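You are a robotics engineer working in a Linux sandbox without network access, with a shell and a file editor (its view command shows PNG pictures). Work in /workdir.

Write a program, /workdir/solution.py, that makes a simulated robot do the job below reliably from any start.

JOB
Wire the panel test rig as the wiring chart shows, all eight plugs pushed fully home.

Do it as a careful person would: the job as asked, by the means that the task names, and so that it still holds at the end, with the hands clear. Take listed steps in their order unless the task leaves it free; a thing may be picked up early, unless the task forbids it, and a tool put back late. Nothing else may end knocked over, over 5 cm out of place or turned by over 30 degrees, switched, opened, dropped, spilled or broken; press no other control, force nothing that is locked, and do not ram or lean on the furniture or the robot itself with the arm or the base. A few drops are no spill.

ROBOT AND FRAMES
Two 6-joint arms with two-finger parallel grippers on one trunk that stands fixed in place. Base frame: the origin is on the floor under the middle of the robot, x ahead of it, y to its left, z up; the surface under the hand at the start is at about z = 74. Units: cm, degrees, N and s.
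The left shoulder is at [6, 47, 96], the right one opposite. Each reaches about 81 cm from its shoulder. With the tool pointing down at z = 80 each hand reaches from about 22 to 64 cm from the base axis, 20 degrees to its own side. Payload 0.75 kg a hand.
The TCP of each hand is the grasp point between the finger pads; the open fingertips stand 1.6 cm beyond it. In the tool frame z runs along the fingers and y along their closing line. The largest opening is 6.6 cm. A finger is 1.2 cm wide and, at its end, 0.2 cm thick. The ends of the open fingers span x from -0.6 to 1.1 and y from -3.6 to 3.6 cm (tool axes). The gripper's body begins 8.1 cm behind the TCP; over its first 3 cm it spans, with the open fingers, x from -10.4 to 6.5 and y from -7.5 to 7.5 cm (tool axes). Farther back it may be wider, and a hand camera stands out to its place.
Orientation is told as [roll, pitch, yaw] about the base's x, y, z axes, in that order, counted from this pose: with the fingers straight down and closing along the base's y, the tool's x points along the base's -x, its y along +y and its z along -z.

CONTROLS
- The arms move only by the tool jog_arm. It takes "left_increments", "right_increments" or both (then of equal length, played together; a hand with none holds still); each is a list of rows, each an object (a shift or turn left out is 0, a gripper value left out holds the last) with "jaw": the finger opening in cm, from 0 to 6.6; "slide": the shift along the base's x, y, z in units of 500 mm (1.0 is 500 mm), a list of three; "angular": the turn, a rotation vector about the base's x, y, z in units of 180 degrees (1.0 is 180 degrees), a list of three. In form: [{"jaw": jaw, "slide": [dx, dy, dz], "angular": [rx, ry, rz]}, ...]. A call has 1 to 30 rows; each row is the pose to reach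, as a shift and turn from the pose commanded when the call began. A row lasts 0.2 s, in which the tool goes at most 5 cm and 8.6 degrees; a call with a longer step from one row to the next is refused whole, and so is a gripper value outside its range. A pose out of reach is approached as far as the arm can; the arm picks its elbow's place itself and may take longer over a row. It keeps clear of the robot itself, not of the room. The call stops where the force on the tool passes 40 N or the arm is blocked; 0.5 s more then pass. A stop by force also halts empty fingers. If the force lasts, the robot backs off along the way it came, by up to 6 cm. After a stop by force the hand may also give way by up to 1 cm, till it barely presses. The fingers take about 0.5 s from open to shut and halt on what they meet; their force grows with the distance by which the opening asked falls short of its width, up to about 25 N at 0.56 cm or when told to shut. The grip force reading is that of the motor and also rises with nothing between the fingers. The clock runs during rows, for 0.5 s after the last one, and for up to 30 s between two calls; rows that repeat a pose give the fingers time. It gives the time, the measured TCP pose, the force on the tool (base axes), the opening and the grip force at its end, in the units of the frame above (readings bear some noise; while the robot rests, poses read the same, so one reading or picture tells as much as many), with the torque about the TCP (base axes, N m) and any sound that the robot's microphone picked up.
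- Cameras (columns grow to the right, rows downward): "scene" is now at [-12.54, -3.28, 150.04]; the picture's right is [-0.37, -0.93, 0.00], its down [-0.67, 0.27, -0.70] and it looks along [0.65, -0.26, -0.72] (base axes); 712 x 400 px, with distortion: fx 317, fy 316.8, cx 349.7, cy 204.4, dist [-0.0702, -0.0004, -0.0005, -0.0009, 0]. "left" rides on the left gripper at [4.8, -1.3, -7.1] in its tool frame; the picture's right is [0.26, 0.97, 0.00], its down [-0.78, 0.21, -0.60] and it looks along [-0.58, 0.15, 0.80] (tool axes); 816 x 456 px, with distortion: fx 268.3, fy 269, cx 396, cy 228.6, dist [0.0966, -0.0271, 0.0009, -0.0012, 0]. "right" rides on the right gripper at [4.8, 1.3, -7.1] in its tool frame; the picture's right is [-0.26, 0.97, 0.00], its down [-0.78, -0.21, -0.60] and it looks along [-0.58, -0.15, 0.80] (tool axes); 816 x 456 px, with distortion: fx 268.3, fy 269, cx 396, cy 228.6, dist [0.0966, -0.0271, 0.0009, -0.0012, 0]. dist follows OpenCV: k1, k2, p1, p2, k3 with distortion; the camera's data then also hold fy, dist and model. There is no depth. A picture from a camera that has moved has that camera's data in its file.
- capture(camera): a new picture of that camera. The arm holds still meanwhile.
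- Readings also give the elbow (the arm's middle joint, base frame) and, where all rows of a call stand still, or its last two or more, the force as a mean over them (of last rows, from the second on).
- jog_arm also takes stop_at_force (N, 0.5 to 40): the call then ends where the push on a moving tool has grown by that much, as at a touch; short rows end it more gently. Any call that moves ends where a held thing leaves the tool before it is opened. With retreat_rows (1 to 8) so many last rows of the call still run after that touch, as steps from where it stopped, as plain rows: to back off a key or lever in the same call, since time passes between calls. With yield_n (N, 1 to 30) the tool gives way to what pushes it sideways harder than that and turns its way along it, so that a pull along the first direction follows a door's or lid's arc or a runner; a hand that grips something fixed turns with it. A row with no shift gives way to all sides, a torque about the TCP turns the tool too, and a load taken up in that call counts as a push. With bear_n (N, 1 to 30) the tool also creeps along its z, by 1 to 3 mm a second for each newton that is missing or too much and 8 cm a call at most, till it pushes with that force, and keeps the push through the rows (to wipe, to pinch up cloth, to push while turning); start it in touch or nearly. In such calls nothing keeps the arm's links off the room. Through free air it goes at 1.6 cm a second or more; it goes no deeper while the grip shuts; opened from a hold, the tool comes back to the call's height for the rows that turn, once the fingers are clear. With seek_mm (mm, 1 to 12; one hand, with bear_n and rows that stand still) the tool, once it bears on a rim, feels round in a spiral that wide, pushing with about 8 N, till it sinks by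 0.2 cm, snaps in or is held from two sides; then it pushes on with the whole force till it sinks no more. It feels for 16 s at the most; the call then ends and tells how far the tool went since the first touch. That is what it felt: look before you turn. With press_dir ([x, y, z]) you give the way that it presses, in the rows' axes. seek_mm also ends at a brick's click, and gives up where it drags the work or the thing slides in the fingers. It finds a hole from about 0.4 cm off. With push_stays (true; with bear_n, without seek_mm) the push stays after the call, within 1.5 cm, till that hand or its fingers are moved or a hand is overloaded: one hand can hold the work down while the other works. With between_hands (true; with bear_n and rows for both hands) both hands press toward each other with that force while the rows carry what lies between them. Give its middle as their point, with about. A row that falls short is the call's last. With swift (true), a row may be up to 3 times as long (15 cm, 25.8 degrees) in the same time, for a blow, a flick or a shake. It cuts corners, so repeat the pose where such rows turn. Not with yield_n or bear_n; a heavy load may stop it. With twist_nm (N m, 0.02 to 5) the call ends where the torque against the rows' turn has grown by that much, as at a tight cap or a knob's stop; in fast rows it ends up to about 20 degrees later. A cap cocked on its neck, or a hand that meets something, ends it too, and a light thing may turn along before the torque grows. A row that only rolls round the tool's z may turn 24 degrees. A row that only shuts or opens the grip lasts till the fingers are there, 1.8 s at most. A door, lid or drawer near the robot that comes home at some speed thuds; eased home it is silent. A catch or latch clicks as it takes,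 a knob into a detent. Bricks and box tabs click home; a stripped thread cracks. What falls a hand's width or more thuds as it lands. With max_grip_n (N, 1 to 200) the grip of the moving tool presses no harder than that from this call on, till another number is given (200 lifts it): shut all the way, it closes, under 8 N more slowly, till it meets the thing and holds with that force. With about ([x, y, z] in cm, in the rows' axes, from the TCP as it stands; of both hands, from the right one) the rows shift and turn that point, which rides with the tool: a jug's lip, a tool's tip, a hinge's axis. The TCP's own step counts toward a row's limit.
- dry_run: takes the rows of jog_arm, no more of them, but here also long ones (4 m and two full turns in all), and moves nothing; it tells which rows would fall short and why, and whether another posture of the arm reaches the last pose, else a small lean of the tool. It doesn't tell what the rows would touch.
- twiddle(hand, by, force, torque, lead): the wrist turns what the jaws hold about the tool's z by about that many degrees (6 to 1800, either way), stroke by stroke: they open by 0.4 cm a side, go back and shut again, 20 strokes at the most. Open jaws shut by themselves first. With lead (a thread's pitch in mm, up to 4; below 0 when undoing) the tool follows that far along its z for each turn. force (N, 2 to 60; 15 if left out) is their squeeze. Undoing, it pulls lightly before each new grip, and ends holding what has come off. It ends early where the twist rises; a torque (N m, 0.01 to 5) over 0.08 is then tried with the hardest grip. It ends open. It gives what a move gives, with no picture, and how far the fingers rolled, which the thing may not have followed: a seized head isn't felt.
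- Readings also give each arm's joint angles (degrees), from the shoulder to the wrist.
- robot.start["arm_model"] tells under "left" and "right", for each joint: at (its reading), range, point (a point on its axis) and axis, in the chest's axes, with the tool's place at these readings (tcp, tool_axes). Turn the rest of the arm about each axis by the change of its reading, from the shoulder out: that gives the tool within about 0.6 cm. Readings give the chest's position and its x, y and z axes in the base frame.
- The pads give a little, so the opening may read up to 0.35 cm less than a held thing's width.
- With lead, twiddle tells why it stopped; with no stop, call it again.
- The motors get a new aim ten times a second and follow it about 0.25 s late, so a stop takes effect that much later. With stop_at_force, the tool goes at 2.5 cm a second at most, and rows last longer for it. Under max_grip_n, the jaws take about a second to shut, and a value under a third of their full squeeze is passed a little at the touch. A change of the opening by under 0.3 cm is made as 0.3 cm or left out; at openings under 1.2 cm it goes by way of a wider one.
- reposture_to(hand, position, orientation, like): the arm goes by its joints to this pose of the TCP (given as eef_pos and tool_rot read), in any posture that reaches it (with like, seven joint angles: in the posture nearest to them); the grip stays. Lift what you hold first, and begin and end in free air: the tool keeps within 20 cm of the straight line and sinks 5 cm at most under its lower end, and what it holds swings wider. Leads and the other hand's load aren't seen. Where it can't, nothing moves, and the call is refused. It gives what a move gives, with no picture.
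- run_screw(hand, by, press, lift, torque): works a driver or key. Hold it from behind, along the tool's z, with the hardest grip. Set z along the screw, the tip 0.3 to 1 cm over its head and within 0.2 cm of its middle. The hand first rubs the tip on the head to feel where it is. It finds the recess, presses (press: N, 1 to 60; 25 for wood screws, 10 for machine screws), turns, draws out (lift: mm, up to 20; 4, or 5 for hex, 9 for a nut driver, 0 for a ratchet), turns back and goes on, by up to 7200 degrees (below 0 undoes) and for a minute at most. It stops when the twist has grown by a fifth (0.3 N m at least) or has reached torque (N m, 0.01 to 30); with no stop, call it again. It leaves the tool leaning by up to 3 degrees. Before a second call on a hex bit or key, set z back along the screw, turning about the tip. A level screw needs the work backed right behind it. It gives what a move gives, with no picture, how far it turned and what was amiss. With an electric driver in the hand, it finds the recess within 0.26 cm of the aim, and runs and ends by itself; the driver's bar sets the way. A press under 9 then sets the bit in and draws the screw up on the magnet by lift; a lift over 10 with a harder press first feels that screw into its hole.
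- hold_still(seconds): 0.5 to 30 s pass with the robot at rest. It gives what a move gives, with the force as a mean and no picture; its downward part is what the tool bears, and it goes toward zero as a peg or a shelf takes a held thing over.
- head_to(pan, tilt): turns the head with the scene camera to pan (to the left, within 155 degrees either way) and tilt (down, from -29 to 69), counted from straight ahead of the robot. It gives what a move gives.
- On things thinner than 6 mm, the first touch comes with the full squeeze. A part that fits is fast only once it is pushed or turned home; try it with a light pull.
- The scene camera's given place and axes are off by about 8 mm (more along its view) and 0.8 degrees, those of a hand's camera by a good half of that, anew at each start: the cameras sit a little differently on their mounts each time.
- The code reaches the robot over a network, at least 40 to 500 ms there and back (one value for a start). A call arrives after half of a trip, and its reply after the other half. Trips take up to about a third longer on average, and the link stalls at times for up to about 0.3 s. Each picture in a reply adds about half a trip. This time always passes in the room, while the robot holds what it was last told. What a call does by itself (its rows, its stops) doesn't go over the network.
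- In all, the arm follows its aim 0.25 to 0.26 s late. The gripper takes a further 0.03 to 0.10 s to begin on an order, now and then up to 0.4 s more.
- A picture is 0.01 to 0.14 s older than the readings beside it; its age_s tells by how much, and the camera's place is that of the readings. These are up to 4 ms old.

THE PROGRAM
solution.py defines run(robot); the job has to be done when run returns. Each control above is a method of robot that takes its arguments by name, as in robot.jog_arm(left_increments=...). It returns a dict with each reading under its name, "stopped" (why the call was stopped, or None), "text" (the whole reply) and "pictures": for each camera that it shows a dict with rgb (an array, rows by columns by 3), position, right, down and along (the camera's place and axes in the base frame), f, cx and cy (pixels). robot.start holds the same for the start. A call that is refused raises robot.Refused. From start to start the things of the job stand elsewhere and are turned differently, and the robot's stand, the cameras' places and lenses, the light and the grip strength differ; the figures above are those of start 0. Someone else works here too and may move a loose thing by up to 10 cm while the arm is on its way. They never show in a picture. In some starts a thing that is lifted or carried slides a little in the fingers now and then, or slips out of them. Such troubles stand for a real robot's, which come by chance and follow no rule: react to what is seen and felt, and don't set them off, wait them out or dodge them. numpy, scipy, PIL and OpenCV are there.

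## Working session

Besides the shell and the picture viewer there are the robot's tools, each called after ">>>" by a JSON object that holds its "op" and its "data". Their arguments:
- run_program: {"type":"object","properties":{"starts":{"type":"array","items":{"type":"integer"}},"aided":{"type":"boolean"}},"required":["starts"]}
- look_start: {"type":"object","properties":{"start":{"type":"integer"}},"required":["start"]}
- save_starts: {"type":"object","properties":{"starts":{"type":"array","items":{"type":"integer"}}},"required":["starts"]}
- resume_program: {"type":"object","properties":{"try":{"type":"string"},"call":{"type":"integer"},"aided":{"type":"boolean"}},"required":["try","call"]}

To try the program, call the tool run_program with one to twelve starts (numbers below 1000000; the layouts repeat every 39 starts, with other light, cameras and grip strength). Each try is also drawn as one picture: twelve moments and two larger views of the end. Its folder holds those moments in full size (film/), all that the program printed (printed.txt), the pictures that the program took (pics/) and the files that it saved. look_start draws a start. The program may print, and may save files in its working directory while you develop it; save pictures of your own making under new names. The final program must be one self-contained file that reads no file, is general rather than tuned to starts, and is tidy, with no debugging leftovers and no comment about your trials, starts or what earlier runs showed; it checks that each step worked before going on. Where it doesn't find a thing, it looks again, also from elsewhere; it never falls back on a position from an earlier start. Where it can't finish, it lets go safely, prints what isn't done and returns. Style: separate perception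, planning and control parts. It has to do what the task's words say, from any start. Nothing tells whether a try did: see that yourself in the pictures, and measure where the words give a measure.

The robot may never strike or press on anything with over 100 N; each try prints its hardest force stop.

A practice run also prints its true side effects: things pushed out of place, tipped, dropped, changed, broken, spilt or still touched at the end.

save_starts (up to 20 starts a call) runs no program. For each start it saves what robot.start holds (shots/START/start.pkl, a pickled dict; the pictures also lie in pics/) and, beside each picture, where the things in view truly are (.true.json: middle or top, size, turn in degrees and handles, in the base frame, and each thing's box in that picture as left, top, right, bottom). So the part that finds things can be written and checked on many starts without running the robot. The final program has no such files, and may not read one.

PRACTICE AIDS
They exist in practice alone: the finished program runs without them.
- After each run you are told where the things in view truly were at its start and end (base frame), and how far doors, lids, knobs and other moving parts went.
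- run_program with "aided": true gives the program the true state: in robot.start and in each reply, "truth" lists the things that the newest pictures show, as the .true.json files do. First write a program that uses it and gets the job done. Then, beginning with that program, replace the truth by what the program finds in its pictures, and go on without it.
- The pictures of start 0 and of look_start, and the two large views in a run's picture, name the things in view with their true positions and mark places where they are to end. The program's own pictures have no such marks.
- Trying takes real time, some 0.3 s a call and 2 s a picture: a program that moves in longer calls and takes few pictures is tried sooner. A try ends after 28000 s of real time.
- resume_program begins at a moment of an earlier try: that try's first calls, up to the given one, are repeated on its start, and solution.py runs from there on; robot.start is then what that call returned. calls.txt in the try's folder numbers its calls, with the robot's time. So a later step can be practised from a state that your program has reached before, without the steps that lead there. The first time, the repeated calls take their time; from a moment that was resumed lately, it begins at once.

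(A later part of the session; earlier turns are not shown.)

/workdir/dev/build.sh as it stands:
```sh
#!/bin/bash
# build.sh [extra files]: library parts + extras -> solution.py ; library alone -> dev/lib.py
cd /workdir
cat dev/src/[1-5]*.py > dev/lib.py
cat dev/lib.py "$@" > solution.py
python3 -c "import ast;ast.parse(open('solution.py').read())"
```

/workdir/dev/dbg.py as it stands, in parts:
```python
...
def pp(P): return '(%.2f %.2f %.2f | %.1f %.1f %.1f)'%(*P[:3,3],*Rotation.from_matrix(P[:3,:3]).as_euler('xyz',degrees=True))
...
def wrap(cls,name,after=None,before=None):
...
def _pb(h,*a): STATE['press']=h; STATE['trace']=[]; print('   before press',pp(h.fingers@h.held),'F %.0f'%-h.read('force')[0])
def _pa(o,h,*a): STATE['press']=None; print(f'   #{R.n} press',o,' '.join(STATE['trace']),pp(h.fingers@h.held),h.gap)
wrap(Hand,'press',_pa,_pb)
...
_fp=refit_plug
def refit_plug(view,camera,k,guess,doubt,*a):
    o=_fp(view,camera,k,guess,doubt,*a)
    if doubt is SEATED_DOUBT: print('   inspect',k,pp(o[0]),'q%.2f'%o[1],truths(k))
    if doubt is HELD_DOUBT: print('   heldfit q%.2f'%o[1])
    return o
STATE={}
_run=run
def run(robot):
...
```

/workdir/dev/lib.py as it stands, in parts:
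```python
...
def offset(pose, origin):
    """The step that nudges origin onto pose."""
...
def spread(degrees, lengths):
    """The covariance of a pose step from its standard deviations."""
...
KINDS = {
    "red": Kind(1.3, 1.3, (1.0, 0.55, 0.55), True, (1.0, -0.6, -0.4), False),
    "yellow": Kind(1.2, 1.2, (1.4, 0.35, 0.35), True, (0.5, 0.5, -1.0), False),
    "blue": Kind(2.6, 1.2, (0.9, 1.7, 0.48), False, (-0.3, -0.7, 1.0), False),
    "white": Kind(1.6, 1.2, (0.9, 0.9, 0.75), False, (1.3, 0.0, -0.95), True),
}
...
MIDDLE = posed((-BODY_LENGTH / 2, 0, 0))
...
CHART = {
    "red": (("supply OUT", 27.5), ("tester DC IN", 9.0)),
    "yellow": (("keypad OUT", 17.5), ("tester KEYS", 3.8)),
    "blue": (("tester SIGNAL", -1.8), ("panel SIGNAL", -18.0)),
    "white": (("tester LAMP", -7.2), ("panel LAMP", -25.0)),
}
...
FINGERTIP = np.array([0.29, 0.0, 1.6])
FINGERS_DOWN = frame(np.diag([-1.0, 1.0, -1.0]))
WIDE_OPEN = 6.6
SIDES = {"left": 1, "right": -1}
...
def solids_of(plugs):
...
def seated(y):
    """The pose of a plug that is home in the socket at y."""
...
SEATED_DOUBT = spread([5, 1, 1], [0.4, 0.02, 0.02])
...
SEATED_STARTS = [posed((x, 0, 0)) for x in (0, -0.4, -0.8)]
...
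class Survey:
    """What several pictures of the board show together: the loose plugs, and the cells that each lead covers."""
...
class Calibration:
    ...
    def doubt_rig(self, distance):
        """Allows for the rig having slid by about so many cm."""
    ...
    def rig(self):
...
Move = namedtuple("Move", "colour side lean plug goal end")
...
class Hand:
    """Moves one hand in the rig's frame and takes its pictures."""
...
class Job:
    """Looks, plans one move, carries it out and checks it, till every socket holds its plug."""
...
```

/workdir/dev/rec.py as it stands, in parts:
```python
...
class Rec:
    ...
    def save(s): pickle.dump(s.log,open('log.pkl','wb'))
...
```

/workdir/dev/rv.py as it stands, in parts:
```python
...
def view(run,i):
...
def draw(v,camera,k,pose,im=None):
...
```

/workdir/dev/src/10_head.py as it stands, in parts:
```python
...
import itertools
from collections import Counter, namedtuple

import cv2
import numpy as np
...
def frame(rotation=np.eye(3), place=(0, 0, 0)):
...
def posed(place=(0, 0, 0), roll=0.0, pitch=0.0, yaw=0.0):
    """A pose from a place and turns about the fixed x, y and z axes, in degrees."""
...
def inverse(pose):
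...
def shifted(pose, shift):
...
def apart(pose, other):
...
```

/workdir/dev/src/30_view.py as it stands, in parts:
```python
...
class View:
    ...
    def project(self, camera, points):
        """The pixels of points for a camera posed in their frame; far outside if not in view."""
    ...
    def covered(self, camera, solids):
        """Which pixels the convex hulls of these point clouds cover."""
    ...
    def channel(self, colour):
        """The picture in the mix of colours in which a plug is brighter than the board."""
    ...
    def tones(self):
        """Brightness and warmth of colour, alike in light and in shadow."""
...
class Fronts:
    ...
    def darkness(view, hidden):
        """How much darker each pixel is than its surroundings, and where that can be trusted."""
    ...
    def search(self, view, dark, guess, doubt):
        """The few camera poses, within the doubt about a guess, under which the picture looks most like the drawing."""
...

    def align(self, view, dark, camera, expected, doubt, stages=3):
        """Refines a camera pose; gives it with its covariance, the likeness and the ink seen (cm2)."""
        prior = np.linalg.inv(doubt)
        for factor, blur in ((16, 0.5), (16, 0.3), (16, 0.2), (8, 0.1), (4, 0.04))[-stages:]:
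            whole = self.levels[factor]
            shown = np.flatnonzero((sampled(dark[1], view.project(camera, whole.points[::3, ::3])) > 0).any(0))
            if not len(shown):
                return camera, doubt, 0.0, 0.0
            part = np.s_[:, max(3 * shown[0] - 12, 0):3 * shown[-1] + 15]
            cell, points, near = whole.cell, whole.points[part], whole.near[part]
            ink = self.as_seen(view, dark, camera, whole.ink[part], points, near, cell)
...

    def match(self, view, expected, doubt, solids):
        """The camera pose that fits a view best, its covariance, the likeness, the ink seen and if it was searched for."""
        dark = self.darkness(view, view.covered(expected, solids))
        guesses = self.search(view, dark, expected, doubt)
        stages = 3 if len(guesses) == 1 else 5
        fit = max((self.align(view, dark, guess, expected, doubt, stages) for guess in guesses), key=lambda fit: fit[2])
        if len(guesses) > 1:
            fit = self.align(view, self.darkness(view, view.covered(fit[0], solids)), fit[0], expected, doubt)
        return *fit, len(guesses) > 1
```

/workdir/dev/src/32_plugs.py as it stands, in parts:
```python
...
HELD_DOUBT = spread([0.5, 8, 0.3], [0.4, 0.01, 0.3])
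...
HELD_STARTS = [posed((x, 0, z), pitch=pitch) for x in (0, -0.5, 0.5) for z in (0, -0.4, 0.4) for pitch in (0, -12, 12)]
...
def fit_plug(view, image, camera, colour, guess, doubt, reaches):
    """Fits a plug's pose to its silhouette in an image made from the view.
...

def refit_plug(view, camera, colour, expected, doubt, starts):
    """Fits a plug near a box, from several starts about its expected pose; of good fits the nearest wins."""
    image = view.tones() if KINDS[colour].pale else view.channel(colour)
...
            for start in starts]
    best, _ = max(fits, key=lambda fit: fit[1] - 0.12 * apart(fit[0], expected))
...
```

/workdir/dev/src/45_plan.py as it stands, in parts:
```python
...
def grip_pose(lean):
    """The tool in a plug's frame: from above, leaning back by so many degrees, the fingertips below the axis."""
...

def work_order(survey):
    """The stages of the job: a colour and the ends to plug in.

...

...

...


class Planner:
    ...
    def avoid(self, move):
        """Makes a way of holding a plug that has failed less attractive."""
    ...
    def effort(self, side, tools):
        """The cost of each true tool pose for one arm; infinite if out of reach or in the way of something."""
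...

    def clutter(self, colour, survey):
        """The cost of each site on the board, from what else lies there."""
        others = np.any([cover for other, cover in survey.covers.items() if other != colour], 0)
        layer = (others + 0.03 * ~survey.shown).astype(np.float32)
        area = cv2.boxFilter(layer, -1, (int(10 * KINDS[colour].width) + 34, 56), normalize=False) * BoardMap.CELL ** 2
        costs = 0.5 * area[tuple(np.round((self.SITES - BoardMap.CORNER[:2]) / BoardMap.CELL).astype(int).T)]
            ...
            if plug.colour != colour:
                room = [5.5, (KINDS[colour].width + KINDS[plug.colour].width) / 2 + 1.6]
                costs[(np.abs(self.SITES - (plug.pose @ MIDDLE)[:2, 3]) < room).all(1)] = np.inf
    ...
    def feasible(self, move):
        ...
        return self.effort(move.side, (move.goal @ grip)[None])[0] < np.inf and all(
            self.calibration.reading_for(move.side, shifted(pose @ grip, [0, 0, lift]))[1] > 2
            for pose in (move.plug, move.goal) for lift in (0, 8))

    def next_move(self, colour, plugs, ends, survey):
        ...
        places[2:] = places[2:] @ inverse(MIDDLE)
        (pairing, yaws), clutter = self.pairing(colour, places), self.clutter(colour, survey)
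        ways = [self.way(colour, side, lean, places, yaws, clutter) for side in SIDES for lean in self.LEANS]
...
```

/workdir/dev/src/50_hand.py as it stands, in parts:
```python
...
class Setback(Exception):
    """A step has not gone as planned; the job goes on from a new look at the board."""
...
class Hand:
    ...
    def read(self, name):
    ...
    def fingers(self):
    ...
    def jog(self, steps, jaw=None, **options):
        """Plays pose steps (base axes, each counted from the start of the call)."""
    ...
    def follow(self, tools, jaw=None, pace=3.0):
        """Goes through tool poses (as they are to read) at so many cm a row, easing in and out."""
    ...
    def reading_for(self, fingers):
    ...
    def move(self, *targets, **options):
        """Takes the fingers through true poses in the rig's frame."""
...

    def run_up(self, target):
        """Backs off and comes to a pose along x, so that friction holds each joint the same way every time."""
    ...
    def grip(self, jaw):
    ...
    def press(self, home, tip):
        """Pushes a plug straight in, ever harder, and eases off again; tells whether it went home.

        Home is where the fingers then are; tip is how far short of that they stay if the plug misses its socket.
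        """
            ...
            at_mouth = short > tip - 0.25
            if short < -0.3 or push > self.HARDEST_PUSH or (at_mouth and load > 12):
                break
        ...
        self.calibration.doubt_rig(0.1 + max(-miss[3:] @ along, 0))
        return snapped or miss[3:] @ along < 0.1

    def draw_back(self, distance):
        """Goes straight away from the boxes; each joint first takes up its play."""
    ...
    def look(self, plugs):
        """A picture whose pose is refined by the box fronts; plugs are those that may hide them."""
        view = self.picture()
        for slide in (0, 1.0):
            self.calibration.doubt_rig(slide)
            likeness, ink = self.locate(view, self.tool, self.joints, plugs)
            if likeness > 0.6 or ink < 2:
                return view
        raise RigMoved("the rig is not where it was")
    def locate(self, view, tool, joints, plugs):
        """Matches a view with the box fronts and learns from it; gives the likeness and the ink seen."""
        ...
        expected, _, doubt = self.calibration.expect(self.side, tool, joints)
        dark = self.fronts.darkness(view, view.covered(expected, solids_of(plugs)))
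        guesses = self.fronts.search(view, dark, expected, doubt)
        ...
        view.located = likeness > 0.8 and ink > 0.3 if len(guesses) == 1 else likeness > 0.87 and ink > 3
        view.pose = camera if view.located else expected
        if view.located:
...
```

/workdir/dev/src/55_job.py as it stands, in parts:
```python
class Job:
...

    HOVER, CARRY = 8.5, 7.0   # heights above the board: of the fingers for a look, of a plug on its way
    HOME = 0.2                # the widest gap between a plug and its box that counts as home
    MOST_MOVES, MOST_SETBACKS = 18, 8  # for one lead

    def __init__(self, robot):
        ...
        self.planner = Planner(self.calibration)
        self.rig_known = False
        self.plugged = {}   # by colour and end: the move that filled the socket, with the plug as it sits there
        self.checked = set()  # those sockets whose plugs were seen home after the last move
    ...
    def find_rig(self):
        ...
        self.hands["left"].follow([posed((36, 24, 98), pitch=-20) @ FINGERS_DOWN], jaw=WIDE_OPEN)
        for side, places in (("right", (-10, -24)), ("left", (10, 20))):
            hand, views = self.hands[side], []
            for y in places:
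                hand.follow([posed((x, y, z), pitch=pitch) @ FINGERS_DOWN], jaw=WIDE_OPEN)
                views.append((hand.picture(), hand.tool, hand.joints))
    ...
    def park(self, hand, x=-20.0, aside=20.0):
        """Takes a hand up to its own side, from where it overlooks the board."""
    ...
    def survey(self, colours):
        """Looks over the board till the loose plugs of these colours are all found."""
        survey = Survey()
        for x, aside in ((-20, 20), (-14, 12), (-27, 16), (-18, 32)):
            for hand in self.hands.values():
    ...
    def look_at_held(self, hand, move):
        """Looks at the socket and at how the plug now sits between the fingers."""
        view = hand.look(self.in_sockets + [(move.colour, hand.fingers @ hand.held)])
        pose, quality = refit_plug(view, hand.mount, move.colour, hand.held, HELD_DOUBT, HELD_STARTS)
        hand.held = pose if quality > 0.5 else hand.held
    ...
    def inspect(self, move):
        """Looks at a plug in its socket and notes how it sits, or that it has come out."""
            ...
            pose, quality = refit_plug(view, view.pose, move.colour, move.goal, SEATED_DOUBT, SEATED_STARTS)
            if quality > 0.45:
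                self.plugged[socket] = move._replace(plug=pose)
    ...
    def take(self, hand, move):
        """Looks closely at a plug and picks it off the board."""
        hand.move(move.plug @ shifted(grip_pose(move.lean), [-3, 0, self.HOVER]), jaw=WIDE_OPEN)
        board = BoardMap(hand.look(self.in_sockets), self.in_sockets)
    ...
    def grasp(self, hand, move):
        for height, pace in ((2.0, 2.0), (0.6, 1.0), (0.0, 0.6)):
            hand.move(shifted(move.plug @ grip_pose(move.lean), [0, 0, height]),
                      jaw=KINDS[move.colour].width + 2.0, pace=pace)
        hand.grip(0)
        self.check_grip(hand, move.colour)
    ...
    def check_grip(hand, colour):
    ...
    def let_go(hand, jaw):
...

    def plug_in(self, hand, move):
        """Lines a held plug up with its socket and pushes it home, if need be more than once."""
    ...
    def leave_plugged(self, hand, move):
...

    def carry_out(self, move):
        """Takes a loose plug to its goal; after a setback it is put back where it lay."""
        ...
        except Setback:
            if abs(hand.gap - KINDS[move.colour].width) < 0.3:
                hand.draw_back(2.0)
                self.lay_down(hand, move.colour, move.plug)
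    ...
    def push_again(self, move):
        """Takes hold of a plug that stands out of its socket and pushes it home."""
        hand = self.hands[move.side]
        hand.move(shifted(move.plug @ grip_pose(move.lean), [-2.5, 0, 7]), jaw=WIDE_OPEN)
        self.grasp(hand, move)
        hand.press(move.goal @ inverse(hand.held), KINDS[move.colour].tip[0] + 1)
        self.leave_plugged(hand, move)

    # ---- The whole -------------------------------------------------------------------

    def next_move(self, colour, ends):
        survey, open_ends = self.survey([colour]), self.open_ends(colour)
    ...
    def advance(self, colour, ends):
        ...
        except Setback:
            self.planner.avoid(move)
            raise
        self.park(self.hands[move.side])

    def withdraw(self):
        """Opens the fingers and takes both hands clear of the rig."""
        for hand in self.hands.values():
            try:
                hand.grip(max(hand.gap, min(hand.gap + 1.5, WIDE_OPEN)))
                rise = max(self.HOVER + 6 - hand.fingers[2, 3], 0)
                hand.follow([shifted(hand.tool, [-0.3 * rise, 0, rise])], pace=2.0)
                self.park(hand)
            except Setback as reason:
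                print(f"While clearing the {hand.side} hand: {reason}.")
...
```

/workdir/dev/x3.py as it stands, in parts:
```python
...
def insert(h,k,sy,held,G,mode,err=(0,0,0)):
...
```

```bash
cd /workdir && python3 - <<'E'
def edit(p):
    global s,path
    if path: open(path,'w').write(s)
    path=p
    if p: s=open(p).read()
def rep(a,b):
    global s
    assert s.count(a)==1,(s.count(a),a)
    s=s.replace(a,b)
path=None
edit('dev/src/10_head.py')
rep("from collections import Counter, namedtuple\n","from collections import Counter, namedtuple\nfrom contextlib import contextmanager\n")

edit('dev/src/30_view.py')
rep('''    def align(self, view, dark, camera, expected, doubt, stages=3):''','''    def align(self, view, dark, camera, expected, doubt, rough=False):''')
rep("for factor, blur in ((16, 0.5), (16, 0.3), (16, 0.2), (8, 0.1), (4, 0.04))[-stages:]:","for factor, blur in ((16, 0.5), (16, 0.3)) * rough + ((16, 0.2), (8, 0.1), (4, 0.04)):")
i=s.index("    def match(")
s=s[:i]+'''    def match(self, view, expected, doubt, solids):
        """Gives what align gives for the best camera pose, and whether that pose can be relied on."""
        dark = self.darkness(view, view.covered(expected, solids))
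        guesses = self.search(view, dark, expected, doubt)
        searched = len(guesses) > 1
        fit = max((self.align(view, dark, guess, expected, doubt, searched) for guess in guesses),
                  key=lambda fit: fit[2])
        if searched:
            fit = self.align(view, self.darkness(view, view.covered(fit[0], solids)), fit[0], expected, doubt)
        likeness, ink = fit[2:]
        if searched:
            return *fit, (likeness > 0.87 and ink > 3) or (likeness > 0.96 and ink > 1.5)
        return *fit, likeness > 0.8 and ink > 0.3


'''

edit('dev/src/32_plugs.py')
i=s.index("def refit_plug(")
s=s[:i]+'''def refit_plug(view, camera, colour, expected, doubt, starts):
    """Fits a plug near a box, from several starts about its expected pose; of good fits the nearest wins."""
    image = view.tones() if KINDS[colour].pale else view.channel(colour)
    fits = [fit_plug(view, image, camera, colour, expected @ MIDDLE @ start @ inverse(MIDDLE), doubt, (8, 5, 3, 2, 2))
            for start in starts]
    best, _ = max(fits, key=lambda fit: fit[1] - 0.12 * apart(fit[0], expected))
    return fit_plug(view, image, camera, colour, best, doubt, (3, 3, 2, 2, 2))


def fit_held(view, mount, colour, expected):
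    """How a plug sits between the fingers.  A pale one, whose outline is faint, counts as slid only on good evidence."""
    slid = refit_plug(view, mount, colour, expected, HELD_DOUBT, HELD_STARTS)
    if not KINDS[colour].pale:
        return slid
    still = fit_plug(view, view.tones(), mount, colour, expected, HELD_DOUBT / 25, (4, 3, 2, 2))
    return slid if slid[1] > still[1] + 0.08 else still


'''

edit('dev/src/45_plan.py')
rep('''def work_order(survey):''','''def hover_pose(lean):
    """The tool in a plug's frame for a close look at it."""
    return shifted(grip_pose(lean), [-3, 0, 8.5])


def work_order(survey):''')
rep('''    def clutter(self, colour, survey):
        """The cost of each site on the board, from what else lies there."""''','''    def clutter(self, survey, width, colour=None):
        """The cost of each site on the board for a thing so wide, from the leads of other colours that lie there."""''')
rep("(int(10 * KINDS[colour].width) + 34, 56)","(int(10 * width) + 34, 56)")
rep("(KINDS[colour].width + KINDS[plug.colour].width) / 2","(width + KINDS[plug.colour].width) / 2")
rep("self.clutter(colour, survey)","self.clutter(survey, KINDS[colour].width, colour)")
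rep('''            self.calibration.reading_for(move.side, shifted(pose @ grip, [0, 0, lift]))[1] > 2
            for pose in (move.plug, move.goal) for lift in (0, 8))
''','''            self.calibration.reading_for(move.side, plug @ tool)[1] > 3
            for plug in (move.plug, move.goal) for tool in (grip, hover_pose(move.lean)))

    def foothold(self, side, socket, survey):
        """The pose in which a hand can press the board down, clear of the leads and of the hand at a socket."""
        away = SIDES[side] * (self.SITES[:, 1] - socket[1, 3])
        tools = np.array([posed((x, y, 0), pitch=-10) @ FINGERS_DOWN @ frame(place=-FINGERTIP) for x, y in self.SITES])
        costs = self.effort(side, tools) + 3 * self.clutter(survey, 1.0) + 0.02 * away
        costs[(away < 21) | (self.SITES[:, 0] > -8)] = np.inf
        return tools[costs.argmin()] if costs.min() < np.inf else None
''')

edit('dev/src/50_hand.py')
rep("if short < -0.3 or push","if short < -0.15 or push")
rep('''    def run_up(self, target):''','''    def settle(self, target, **options):
        """Comes to a pose, and again where friction has held a joint back."""
        for _ in range(4):
            self.move(target, **options)
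            if apart(self.fingers, target) < 0.5:
                break

    def run_up(self, target):''')
rep('''    def draw_back(self, distance):''','''    def bear_down(self, force):
        """Presses straight down, and stays so till the hand is moved again."""
        self.jog([np.zeros(6)] * 12, bear_n=force, press_dir=[0, 0, -1], push_stays=True)

    def draw_back(self, distance):''')
rep('''        for slide in (0, 1.0):
            self.calibration.doubt_rig(slide)
            likeness, ink = self.locate(view, self.tool, self.joints, plugs)
            if likeness > 0.6 or ink < 2:
''','''        for slide, enough in ((0, 0.8), (1.0, 0.6)):
            self.calibration.doubt_rig(slide)
            likeness, ink = self.locate(view, self.tool, self.joints, plugs)
            if likeness > enough or ink < 2:
''')
i=s.index("        dark = self.fronts.darkness("); j=s.index("        view.pose = camera if")
s=s[:i]+"        camera, covariance, likeness, ink, view.located = self.fronts.match(view, expected, doubt, solids_of(plugs))\n"+s[j:]
rep('''eases off again; tells whether it went home.

        Home is where''','''eases off again.

        Tells whether it was heard to snap in, and how far short of home the fingers stay.
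        Home is where''')
rep("        return snapped or miss[3:] @ along < 0.1\n","        return snapped, miss[3:] @ along\n")

edit('dev/src/55_job.py')
rep('''    HOVER, CARRY = 8.5, 7.0   # heights above the board: of the fingers for a look, of a plug on its way
''','''    CARRY = 7.0               # the height above the board of a plug on its way
''')
rep("        self.rig_known = False\n","        self.rig_known = self.rig_slides = False\n        self.last_survey = Survey()\n")
rep('''        for side, places in (("right", (-10, -24)), ("left", (10, 20))):''','''        for side, places, yaw in (("right", (-10, -24), 0), ("left", (7, 17), -15)):''')
rep("posed((x, y, z), pitch=pitch)","posed((x, y, z), pitch=pitch, yaw=yaw)")
rep("        survey = Survey()\n        for x, aside","        survey = self.last_survey = Survey()\n        for x, aside")
rep("refit_plug(view, hand.mount, move.colour, hand.held, HELD_DOUBT, HELD_STARTS)","fit_held(view, hand.mount, move.colour, hand.held)")
rep("            if quality > 0.45:","            if view.located and quality > 0.6 and pose[0, 3] < self.HOME:")
rep("hand.move(move.plug @ shifted(grip_pose(move.lean), [-3, 0, self.HOVER]), jaw=WIDE_OPEN)","hand.move(move.plug @ hover_pose(move.lean), jaw=WIDE_OPEN)")
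rep('''        for height, pace in ((2.0, 2.0), (0.6, 1.0), (0.0, 0.6)):
            hand.move(shifted(move.plug @ grip_pose(move.lean), [0, 0, height]),
                      jaw=KINDS[move.colour].width + 2.0, pace=pace)
''','''        target = move.plug @ grip_pose(move.lean)
        for height, pace in ((2.0, 2.0), (0.6, 1.0)):
            hand.move(shifted(target, [0, 0, height]), jaw=KINDS[move.colour].width + 2.0, pace=pace)
        hand.settle(target, pace=0.6)
''')
i=s.index("    def plug_in("); j=s.index("    def carry_out(")
s=s[:i]+'''    @contextmanager
    def holding_rig(self, move):
        """Once the rig has given way to a push, the free hand presses it down while a plug goes in."""
        hand = next(hand for side, hand in self.hands.items() if side != move.side)
        spot = self.planner.foothold(hand.side, move.goal, self.last_survey) if self.rig_slides else None
        try:
            if spot is not None:
                hand.move(shifted(spot, [0, 0, 10]), shifted(spot, [0, 0, 2]), jaw=0)
                hand.move(shifted(spot, [0, 0, 0.5]), pace=0.7)
                hand.bear_down(self.HOLDING_FORCE)
            yield
        finally:
            if spot is not None:
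                self.clear(hand)

    def push_home(self, hand, move, tip):
        """Presses a held plug toward its seat; notes it as plugged, and tells so, if the fingers got there."""
        snapped, short = hand.press(move.goal @ inverse(hand.held), tip)
        self.rig_slides |= short < -0.25 or (short < -0.1 and not snapped)
        if snapped or short < 0.1:
            self.plugged[move.colour, move.end] = move._replace(plug=shifted(move.goal, [0 if snapped else -0.4, 0, 0]))
        return snapped or short < 0.1

    def plug_in(self, hand, move):
        """Lines a held plug up with its socket and pushes it in, if need be more than once."""
        tip = KINDS[move.colour].tip[0]

        def short_by(distance):
            return shifted(move.goal, [-distance, 0, 0]) @ inverse(hand.held)

        with self.holding_rig(move):
            for _ in range(4):
                hand.run_up(short_by(tip + 1.2))
                self.look_at_held(hand, move)
                hand.run_up(short_by(tip + 0.7))
                for distance in (0.35, 0.1, -0.2):
                    hand.move(short_by(tip + distance), pace=0.2)
                if self.push_home(hand, move, tip):
                    return self.let_go(hand, KINDS[move.colour].width + 1.5)
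                hand.draw_back(2.0)
                self.check_grip(hand, move.colour)
        raise Setback(f"the {move.colour} plug does not go into {CHART[move.colour][move.end][0]}")

'''+s[j:]
rep('''            if abs(hand.gap - KINDS[move.colour].width) < 0.3:
''','''            if abs(hand.gap - KINDS[move.colour].width) < 0.3 and (move.colour, move.end) not in self.plugged:
''')
rep('''        """Takes hold of a plug that stands out of its socket and pushes it home."""
        hand = self.hands[move.side]
        hand.move(shifted(move.plug @ grip_pose(move.lean), [-2.5, 0, 7]), jaw=WIDE_OPEN)
        self.grasp(hand, move)
        hand.press(move.goal @ inverse(hand.held), KINDS[move.colour].tip[0] + 1)
        self.leave_plugged(hand, move)
''','''        """Takes hold of a plug that stands out of its socket and pushes it home."""
        hand, self.rig_slides = self.hands[move.side], True
        self.survey([])
        with self.holding_rig(move):
            hand.move(shifted(move.plug @ grip_pose(move.lean), [-2.5, 0, 7]), jaw=WIDE_OPEN)
            hand.look(self.in_sockets)
            self.grasp(hand, move)
            self.push_home(hand, move, KINDS[move.colour].tip[0] + 1)
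            self.let_go(hand, KINDS[move.colour].width + 1.5)
''')
rep('''            self.planner.avoid(move)
            raise
''','''            self.planner.avoid(move)
            raise
        if move.end is not None:
            self.inspect(move)
''')
rep('''    def withdraw(self):
        """Opens the fingers and takes both hands clear of the rig."""
        for hand in self.hands.values():
            try:
                hand.grip(max(hand.gap, min(hand.gap + 1.5, WIDE_OPEN)))
                rise = max(self.HOVER + 6 - hand.fingers[2, 3], 0)
                hand.follow([shifted(hand.tool, [-0.3 * rise, 0, rise])], pace=2.0)
                self.park(hand)
''','''    def clear(self, hand):
        """Takes an empty hand up and away from the rig."""
        rise = max(14 - hand.fingers[2, 3], 0)
        hand.follow([shifted(hand.tool, [-0.3 * rise, 0, rise])], pace=2.0)
        self.park(hand)

    def withdraw(self):
        """Opens the fingers and takes both hands clear of the rig."""
        for hand in self.hands.values():
            try:
                hand.grip(min(hand.gap + 1.5, WIDE_OPEN))
                self.clear(hand)
''')
rep("    MOST_MOVES, MOST","    HOLDING_FORCE = 22.0      # N, with which the free hand presses the rig down\n    MOST_MOVES, MOST")

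edit('dev/dbg.py')
rep("    if doubt is HELD_DOUBT: print('   heldfit q%.2f'%o[1])\n","")
rep("STATE={}\n","""_fh=fit_held
def fit_held(*a):
    o=_fh(*a); print('   heldfit q%.2f'%o[1]); return o
wrap(Hand,'bear_down',lambda o,h,f: print(f'   #{R.n} brace',pp(h.fingers@frame(place=FINGERTIP)),h.read('force')))
wrap(Job,'clear',None,lambda j,h: h.fingers[2,3]<3 and h.gap<.5 and print('   unbrace',pp(h.fingers@frame(place=FINGERTIP)),h.read('force')))
STATE={}
""")
rep("print(f'   #{R.n} press',o,","print(f'   #{R.n} press',bool(o[0] or o[1]<.1),")
edit(None)
E
dev/build.sh dev/dbg.py; grep -n "white" -A3 runs/017_start50/printed.txt | grep "MOVE\|^[0-9]*-#" | tail -3; sed -n '336,345p' runs/017_start50/calls.txt | cut -c1-150
```

```text
27:MOVE white right lean 20 (-6.47 -4.50 0.60 | 0.0 0.1 -0.3) -> (0.00 -7.20 3.20 | 0.0 0.0 0.0) end 0
45-#82 t=140 pic19 survey r(-6.4,13.4,-9,q0.9) b(-6.5,31.5,0,q0.9) b(-6.5,22.5,-1,q0.9) r(-6.4,13.9,-1,q0.8) y(-6.5,-31.6,-1,q1.0) y(-6.5,-22.5,-1,q1.0) b(-6.4,31.5,-1,q1.0) b(-6.4,22.5,-1,q0.9) w(-6.4,-13.6,3,q1.0)
178:MOVE white right lean 20 (-6.04 -13.82 0.60 | -0.1 0.0 0.9) -> (0.00 -25.00 3.20 | 0.0 0.0 0.0) end 1
336 597.5 s jog_arm
337 598.8 s jog_arm
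338 599.0 s capture
339 602.9 s jog_arm
340 603.1 s capture
341 604.0 s capture
342 608.3 s jog_arm
343 608.5 s capture
344 611.2 s jog_arm
345 612.8 s jog_arm
```

```bash
cd /workdir && cat > dev/tb.py <<'E'

_i=Job.__init__
def _init(j,robot):
    _i(j,robot)
    for k,ends in CHART.items():
        for e,(_,y) in enumerate(ends):
            if (k,e)!=('white',1): j.plugged[k,e]=Move(k,'left' if y>20 else 'right',20,seated(y),seated(y),e)
    j.rig_slides=BRACE
    class All(set):
        def __contains__(s,x): return x!=('white',1) or set.__contains__(s,x)
    j.checked=All()
Job.__init__=_init
def work_order(s): return [('white',(1,))]
_s=Job.survey
Job.survey=lambda j,c: _s(j,[k for k in c if k=='white'])
BRACE=True
E
dev/build.sh dev/dbg.py dev/tb.py
```

```text
(no output)
```

>>> {"op": "resume_program", "data": {"try": "017_start50", "call": 339, "aided": true}}

```text
start 50: the program ran to its end; ended at 691 s after 44 calls; force stops 0; side effects: none; picture: runs/018_start50/film.png
truly, at the start (base frame, cm): blue signal lead middle [23.7, 14.5, 75.3]; blue plug middle [33.8, 19.0, 75.6], turned -90.0 degrees; blue plug middle [33.8, 10.0, 75.6], turned -90.0 degrees; red power lead middle [23.7, -3.5, 75.3]; red plug middle [33.9, 1.0, 75.6], turned -90.0 degrees; red plug middle [33.9, -8.0, 75.6], turned -90.0 degrees; white lamp lead middle [23.7, -21.5, 75.3]; white plug middle [33.8, -17.0, 75.6], turned -90.0 degrees; white plug middle [33.8, -26.0, 75.6], turned -90.0 degrees; yellow keypad lead middle [23.7, -39.5, 75.3]; yellow plug middle [34.1, -35.0, 75.6], turned -90.0 degrees; yellow plug middle [34.1, -44.0, 75.6], turned -90.0 degrees; panel test rig middle [32.8, -12.5, 78.3], turned -90.0 degrees; wiring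 chart middle [60.8, -21.2, 87.3], turned -92.0 degrees
truly, at the end (base frame, cm): blue signal lead middle [30.7, -22.5, 76.5]; blue plug middle [40.4, -14.3, 78.2], turned -90.0 degrees; blue plug middle [40.4, -30.5, 78.2], turned -91.0 degrees; red power lead middle [30.9, 5.7, 76.4]; red plug middle [40.4, 15.0, 78.2], turned -90.0 degrees; red plug middle [40.4, -3.5, 78.2], turned -91.0 degrees; white lamp lead middle [30.8, -28.4, 76.6]; white plug middle [40.4, -19.7, 78.2], turned -90.0 degrees; white plug middle [40.4, -37.5, 78.1], turned -90.0 degrees; yellow keypad lead middle [30.5, -1.7, 76.6]; yellow plug middle [40.7, 5.0, 78.2], turned -90.0 degrees; yellow plug middle [40.7, -8.7, 78.2], turned -90.0 degrees; panel test rig middle [32.9, -12.5, 78.3], turned -90.0 degrees; wiring chart middle [60.8, -21.2, 87.3], turned -92.0 degrees
   #5 pic2 r like 0.963 ink 16.4 [ 0.24 -2.18 -0.71  7.78  1.15  0.03] 
   #5 pic2 r like 0.969 ink 10.9 [-0.02  0.06  0.05  0.46  0.    0.01] 
   #10 pic4 l like 0.975 ink 11.1 [ 1.67 -2.78 -1.12  1.02 -0.97  0.25] 
   #10 pic4 l like 0.971 ink 10.9 [ 0.12  0.13 -0.07 -0.09  0.04 -0.15] 
rig (42.33 -12.09 75.13 | 0.0 0.0 0.6) true (41.85 -12.50 75.00 | 0.0 0.0 0.0)
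   #12 pic5 l like 0.953 ink 2.0 [ 0.09 -0.28  0.26  0.16  0.01 -0.01] 
   #13 pic6 r like 0.794 ink 3.6 [0. 0. 0. 0. 0. 0.] NOT LOCATED
   #13 pic6 r like 0.798 ink 3.8 [0. 0. 0. 0. 0. 0.] NOT LOCATED
#13 t=628 pic6 survey w(-6.2,-13.7,1,q0.9)
   #14 pic7 l like 0.953 ink 2.1 [0. 0. 0. 0. 0. 0.] NOT LOCATED
   #15 pic8 r like 0.821 ink 3.8 [0. 0. 0. 0. 0. 0.] NOT LOCATED
#15 t=628 pic8 survey w(-6.2,-13.7,1,q1.0)
MOVE white right lean 20 (-6.17 -13.71 0.60 | -0.1 0.0 0.9) -> (0.00 -25.00 3.20 | 0.0 0.0 0.0) end 1
   #17 pic9 r like 0.984 ink 3.5 [-0.04 -0.05 -0.14  0.03  0.07  0.03] 
   hover (-6.06 -13.78 0.60 | -0.2 0.1 1.4) q0.99 TRUE (-1.45 -7.20 3.20|0 91) (-7.45 -13.80 0.60|2 90)
   #22 took gap 1.48 held [ 0.    0.42  0.   -0.24  0.   -0.03]
   #26 brace (-8.96 14.02 0.13 | -179.7 10.3 179.6) [-7.5 13.2 23.6]
   #28 pic10 r like 0.988 ink 2.3 [0.16 0.07 0.08 0.05 0.11 0.15] 
   heldfit q0.90
   held change [ 0.    1.14  0.   -0.03  0.   -0.07] plug (-2.47 -24.89 3.02 | 0.4 1.7 -0.3) TRUE (-1.45 -7.20 3.20|0 91) (-3.85 -24.90 3.00|0 90)
   creep (-1.34 -25.06 3.14)   creep (-1.03 -24.97 3.27)   creep (-0.95 -24.97 3.12)   before press (-0.95 -24.97 3.12 | -0.1 0.3 0.3) F 12
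   #37 press True -0.81/9 -0.65/10 -0.53/18 -0.11/13* -0.08/3 (-0.08 -25.01 3.16 | -0.1 -0.4 0.0) 1.48
   unbrace (-8.87 13.88 0.11 | -179.4 10.5 179.8) [-4.7  7.7 23.5]
   #43 pic11 r like 0.977 ink 4.2 [ 0.06 -0.13  0.16 -0.04 -0.02 -0.01] 
   inspect white (-0.07 -24.98 3.22 | 5.7 -0.6 0.7) q0.81 TRUE (-1.45 -7.20 3.20|0 91) (-1.45 -25.00 3.10|0 92)
All eight plugs are home.
calls 44 pics 11 cpu 11 time 690.9
```

```bash
cd /workdir && cat > dev/tb2.py <<'E'
BRACE=False
_p=Hand.press
def _press(h,home,tip):
    if not STATE.get('once'):
        STATE['once']=1; Hand.HARDEST_PUSH,keep=7.0,Hand.HARDEST_PUSH
        h.read=lambda n,r=h.read: r(n)*0 if n=='force' else r(n)
        o=_p(h,home,tip); Hand.HARDEST_PUSH=keep; del h.read; return False,-0.2
    return _p(h,home,tip)
Hand.press=_press
E
dev/build.sh dev/dbg.py dev/tb.py dev/tb2.py
```

```text
(no output)
```

>>> {"op": "resume_program", "data": {"try": "017_start50", "call": 339, "aided": true}}

```text
start 50: the program ran to its end; ended at 672 s after 37 calls; force stops 0; side effects: none; picture: runs/019_start50/film.png
truly, at the start (base frame, cm): blue signal lead middle [23.7, 14.5, 75.3]; blue plug middle [33.8, 19.0, 75.6], turned -90.0 degrees; blue plug middle [33.8, 10.0, 75.6], turned -90.0 degrees; red power lead middle [23.7, -3.5, 75.3]; red plug middle [33.9, 1.0, 75.6], turned -90.0 degrees; red plug middle [33.9, -8.0, 75.6], turned -90.0 degrees; white lamp lead middle [23.7, -21.5, 75.3]; white plug middle [33.8, -17.0, 75.6], turned -90.0 degrees; white plug middle [33.8, -26.0, 75.6], turned -90.0 degrees; yellow keypad lead middle [23.7, -39.5, 75.3]; yellow plug middle [34.1, -35.0, 75.6], turned -90.0 degrees; yellow plug middle [34.1, -44.0, 75.6], turned -90.0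 degrees; panel test rig middle [32.8, -12.5, 78.3], turned -90.0 degrees; wiring chart middle [60.8, -21.2, 87.3], turned -92.0 degrees
truly, at the end (base frame, cm): blue signal lead middle [30.7, -22.5, 76.5]; blue plug middle [40.4, -14.3, 78.2], turned -90.0 degrees; blue plug middle [40.4, -30.4, 78.2], turned -91.0 degrees; red power lead middle [30.9, 5.7, 76.4]; red plug middle [40.4, 15.0, 78.2], turned -89.0 degrees; red plug middle [40.4, -3.5, 78.2], turned -91.0 degrees; white lamp lead middle [30.5, -28.2, 76.5]; white plug middle [40.4, -19.7, 78.2], turned -90.0 degrees; white plug middle [39.9, -37.4, 78.0], turned -93.0 degrees; yellow keypad lead middle [30.5, -1.7, 76.6]; yellow plug middle [40.7, 5.0, 78.2], turned -90.0 degrees; yellow plug middle [40.7, -8.7, 78.2], turned -90.0 degrees; panel test rig middle [32.9, -12.5, 78.3], turned -90.0 degrees; wiring chart middle [60.8, -21.2, 87.3], turned -92.0 degrees
   #5 pic2 r like 0.965 ink 16.5 [ 0.25 -2.24 -0.72  7.76  1.15  0.01] 
   #5 pic2 r like 0.969 ink 10.8 [-0.    0.13  0.04  0.49 -0.    0.02] 
   #10 pic4 l like 0.976 ink 11.0 [ 1.68 -2.73 -1.15  1.07 -0.97  0.24] 
   #10 pic4 l like 0.969 ink 10.6 [ 0.19  0.09 -0.12 -0.03  0.03 -0.11] 
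rig (42.31 -12.16 75.12 | -0.0 0.0 0.6) true (41.85 -12.50 75.00 | 0.0 0.0 0.0)
   #12 pic5 l like 0.958 ink 2.0 [ 0.08 -0.24  0.24  0.14  0.02 -0.01] 
   #13 pic6 r like 0.798 ink 3.6 [0. 0. 0. 0. 0. 0.] NOT LOCATED
   #13 pic6 r like 0.806 ink 3.7 [0. 0. 0. 0. 0. 0.] NOT LOCATED
#13 t=627 pic6 survey w(-6.2,-13.7,1,q1.0)
   #14 pic7 l like 0.956 ink 2.1 [0. 0. 0. 0. 0. 0.] NOT LOCATED
   #15 pic8 r like 0.808 ink 4.0 [0. 0. 0. 0. 0. 0.] NOT LOCATED
#15 t=627 pic8 survey w(-6.2,-13.8,1,q1.0)
MOVE white right lean 20 (-6.23 -13.77 0.60 | -0.1 0.0 0.9) -> (0.00 -25.00 3.20 | 0.0 0.0 0.0) end 1
   #17 pic9 r like 0.984 ink 3.5 [-0.02 -0.05 -0.07  0.04  0.03  0.04] 
   hover (-6.06 -13.78 0.60 | -0.2 0.1 1.6) q0.99 TRUE (-1.45 -7.20 3.20|0 91) (-7.45 -13.80 0.60|2 90)
   #21 took gap 1.48 held [ 0.    0.42  0.   -0.29  0.   -0.09]
   #24 pic10 r like 0.988 ink 2.4 [0.12 0.08 0.09 0.05 0.07 0.12] 
   heldfit q0.80
   held change [ 0.    1.07  0.01  0.    0.   -0.05] plug (-2.94 -24.90 2.91 | 0.3 1.7 0.2) TRUE (-1.45 -7.20 3.20|0 91) (-4.25 -24.90 2.90|0 89)
   creep (-1.33 -25.04 3.19)   creep (-0.98 -25.00 3.17)   creep (-0.80 -25.02 3.15)   before press (-0.80 -25.02 3.15 | -0.2 -0.2 0.2) F 0
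   #32 press False -0.77/0 -0.63/0 -0.58/0 -0.55/0 (-0.55 -25.00 3.16 | 0.0 0.0 -0.1) 1.48
   #36 pic11 r like 0.977 ink 4.5 [ 0.01 -0.12  0.08 -0.03  0.   -0.01] 
   inspect white (-0.06 -24.98 3.21 | -6.6 -0.4 -0.9) q0.61 TRUE (-1.45 -7.20 3.20|0 91) (-1.95 -24.90 3.00|-3 94)
All eight plugs are home.
calls 37 pics 11 cpu 11 time 672.0
```

```bash
cd /workdir && grep -h " press True" runs/01[3457]*/printed.txt | grep -v "\*" | cut -c1-200; cat > dev/t28.py <<'E'
import sys; sys.path.insert(0,'dev')
from t19 import *
ims=[]
LOOSE=spread([4,4,4],[0.4,0.1,0.12])
for rn,pic in (('runs/019_start50',11),('runs/018_start50',11),('runs/017_start39',78),('runs/017_start52',80)):
    v=view(rn,pic); k='white'; G=seated(-25 if pic!=80 else -7.2)
    for D in (SEATED_DOUBT,LOOSE):
        F=[fit_plug(v,v.tones(),v.pose,k,G@s,D,(8,5,3,2,2)) for s in SEATED_STARTS]
        print(rn,pic,*['%s q%.2f'%(np.r_[np.degrees((d:=offset(p,G))[:3]),d[3:]],q) for p,q in F])
        p,q=max(F,key=lambda f:f[1]); u,w=v.project(v.pose,(G@MIDDLE)[None,:3,3])[0].astype(int)
        ims.append(draw(v,v.pose,k,p)[w-55:w+55,u-55:u+55][::-1,::-1])
im=np.vstack([np.hstack(ims[0::2]),np.hstack(ims[1::2])])
Image.fromarray(im).resize((int(im.shape[1]*4),int(im.shape[0]*4)),Image.LANCZOS).save('view/a.png')
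E
python3 dev/t28.py
```

```text
   #363 press True -0.75/8 -0.69/10 -0.67/14 -0.65/14 -0.50/14 -0.42/19 0.31/18 1.21/14 1.21/-8 (1.21 -25.13 3.81 | 0.7 -1.2 -0.2) 1.48
runs/019_start50 11 [-4.3  -0.21 -0.47 -0.03  0.01  0.  ] q0.48 [-4.94  0.03 -0.32 -0.58  0.02 -0.  ] q0.49 [-4.56  0.11 -0.29 -0.62  0.02 -0.01] q0.45
runs/019_start50 11 [ 2.57 -3.12 -0.7  -0.16  0.08  0.12] q0.69 [ 3.45  0.67 -1.63 -0.68  0.08  0.03] q0.86 [ 3.41  0.73 -1.79 -0.7   0.08  0.05] q0.87
runs/018_start50 11 [ 4.21 -0.3   0.38 -0.06  0.01  0.01] q0.81 [ 4.45 -0.26  0.4  -0.07  0.01  0.01] q0.79 [ 4.3  -0.   -0.15 -0.85  0.    0.  ] q0.56
runs/018_start50 11 [ 2.65 -1.76  1.42 -0.11  0.04  0.12] q0.79 [ 2.63 -1.55  1.22 -0.12  0.03  0.13] q0.79 [ 0.36  0.87 -0.79 -0.87  0.    0.03] q0.59
runs/017_start39 78 [ 5.03 -0.27  0.62 -0.11  0.02  0.01] q0.77 [ 4.86 -0.21  0.59 -0.12  0.02  0.01] q0.76 [ 0.75  0.02 -0.26 -0.93  0.    0.  ] q0.54
runs/017_start39 78 [ 3.55 -1.74  0.91 -0.17  0.03  0.13] q0.80 [ 3.42 -1.67  0.9  -0.19  0.03  0.15] q0.80 [-0.93  1.88 -0.84 -0.92 -0.    0.01] q0.55
runs/017_start52 80 [ 4.57 -0.23  0.44 -0.11  0.01  0.01] q0.84 [ 4.64 -0.19  0.41 -0.11  0.01  0.01] q0.85 [ 3.82  0.2   0.06 -0.88  0.   -0.  ] q0.60
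runs/017_start52 80 [ 3.11 -1.12  1.1  -0.14  0.03  0.1 ] q0.80 [ 3.19 -0.92  1.01 -0.16  0.03  0.12] q0.80 [ 2.28  1.48 -0.01 -0.89  0.01 -0.01] q0.60
```

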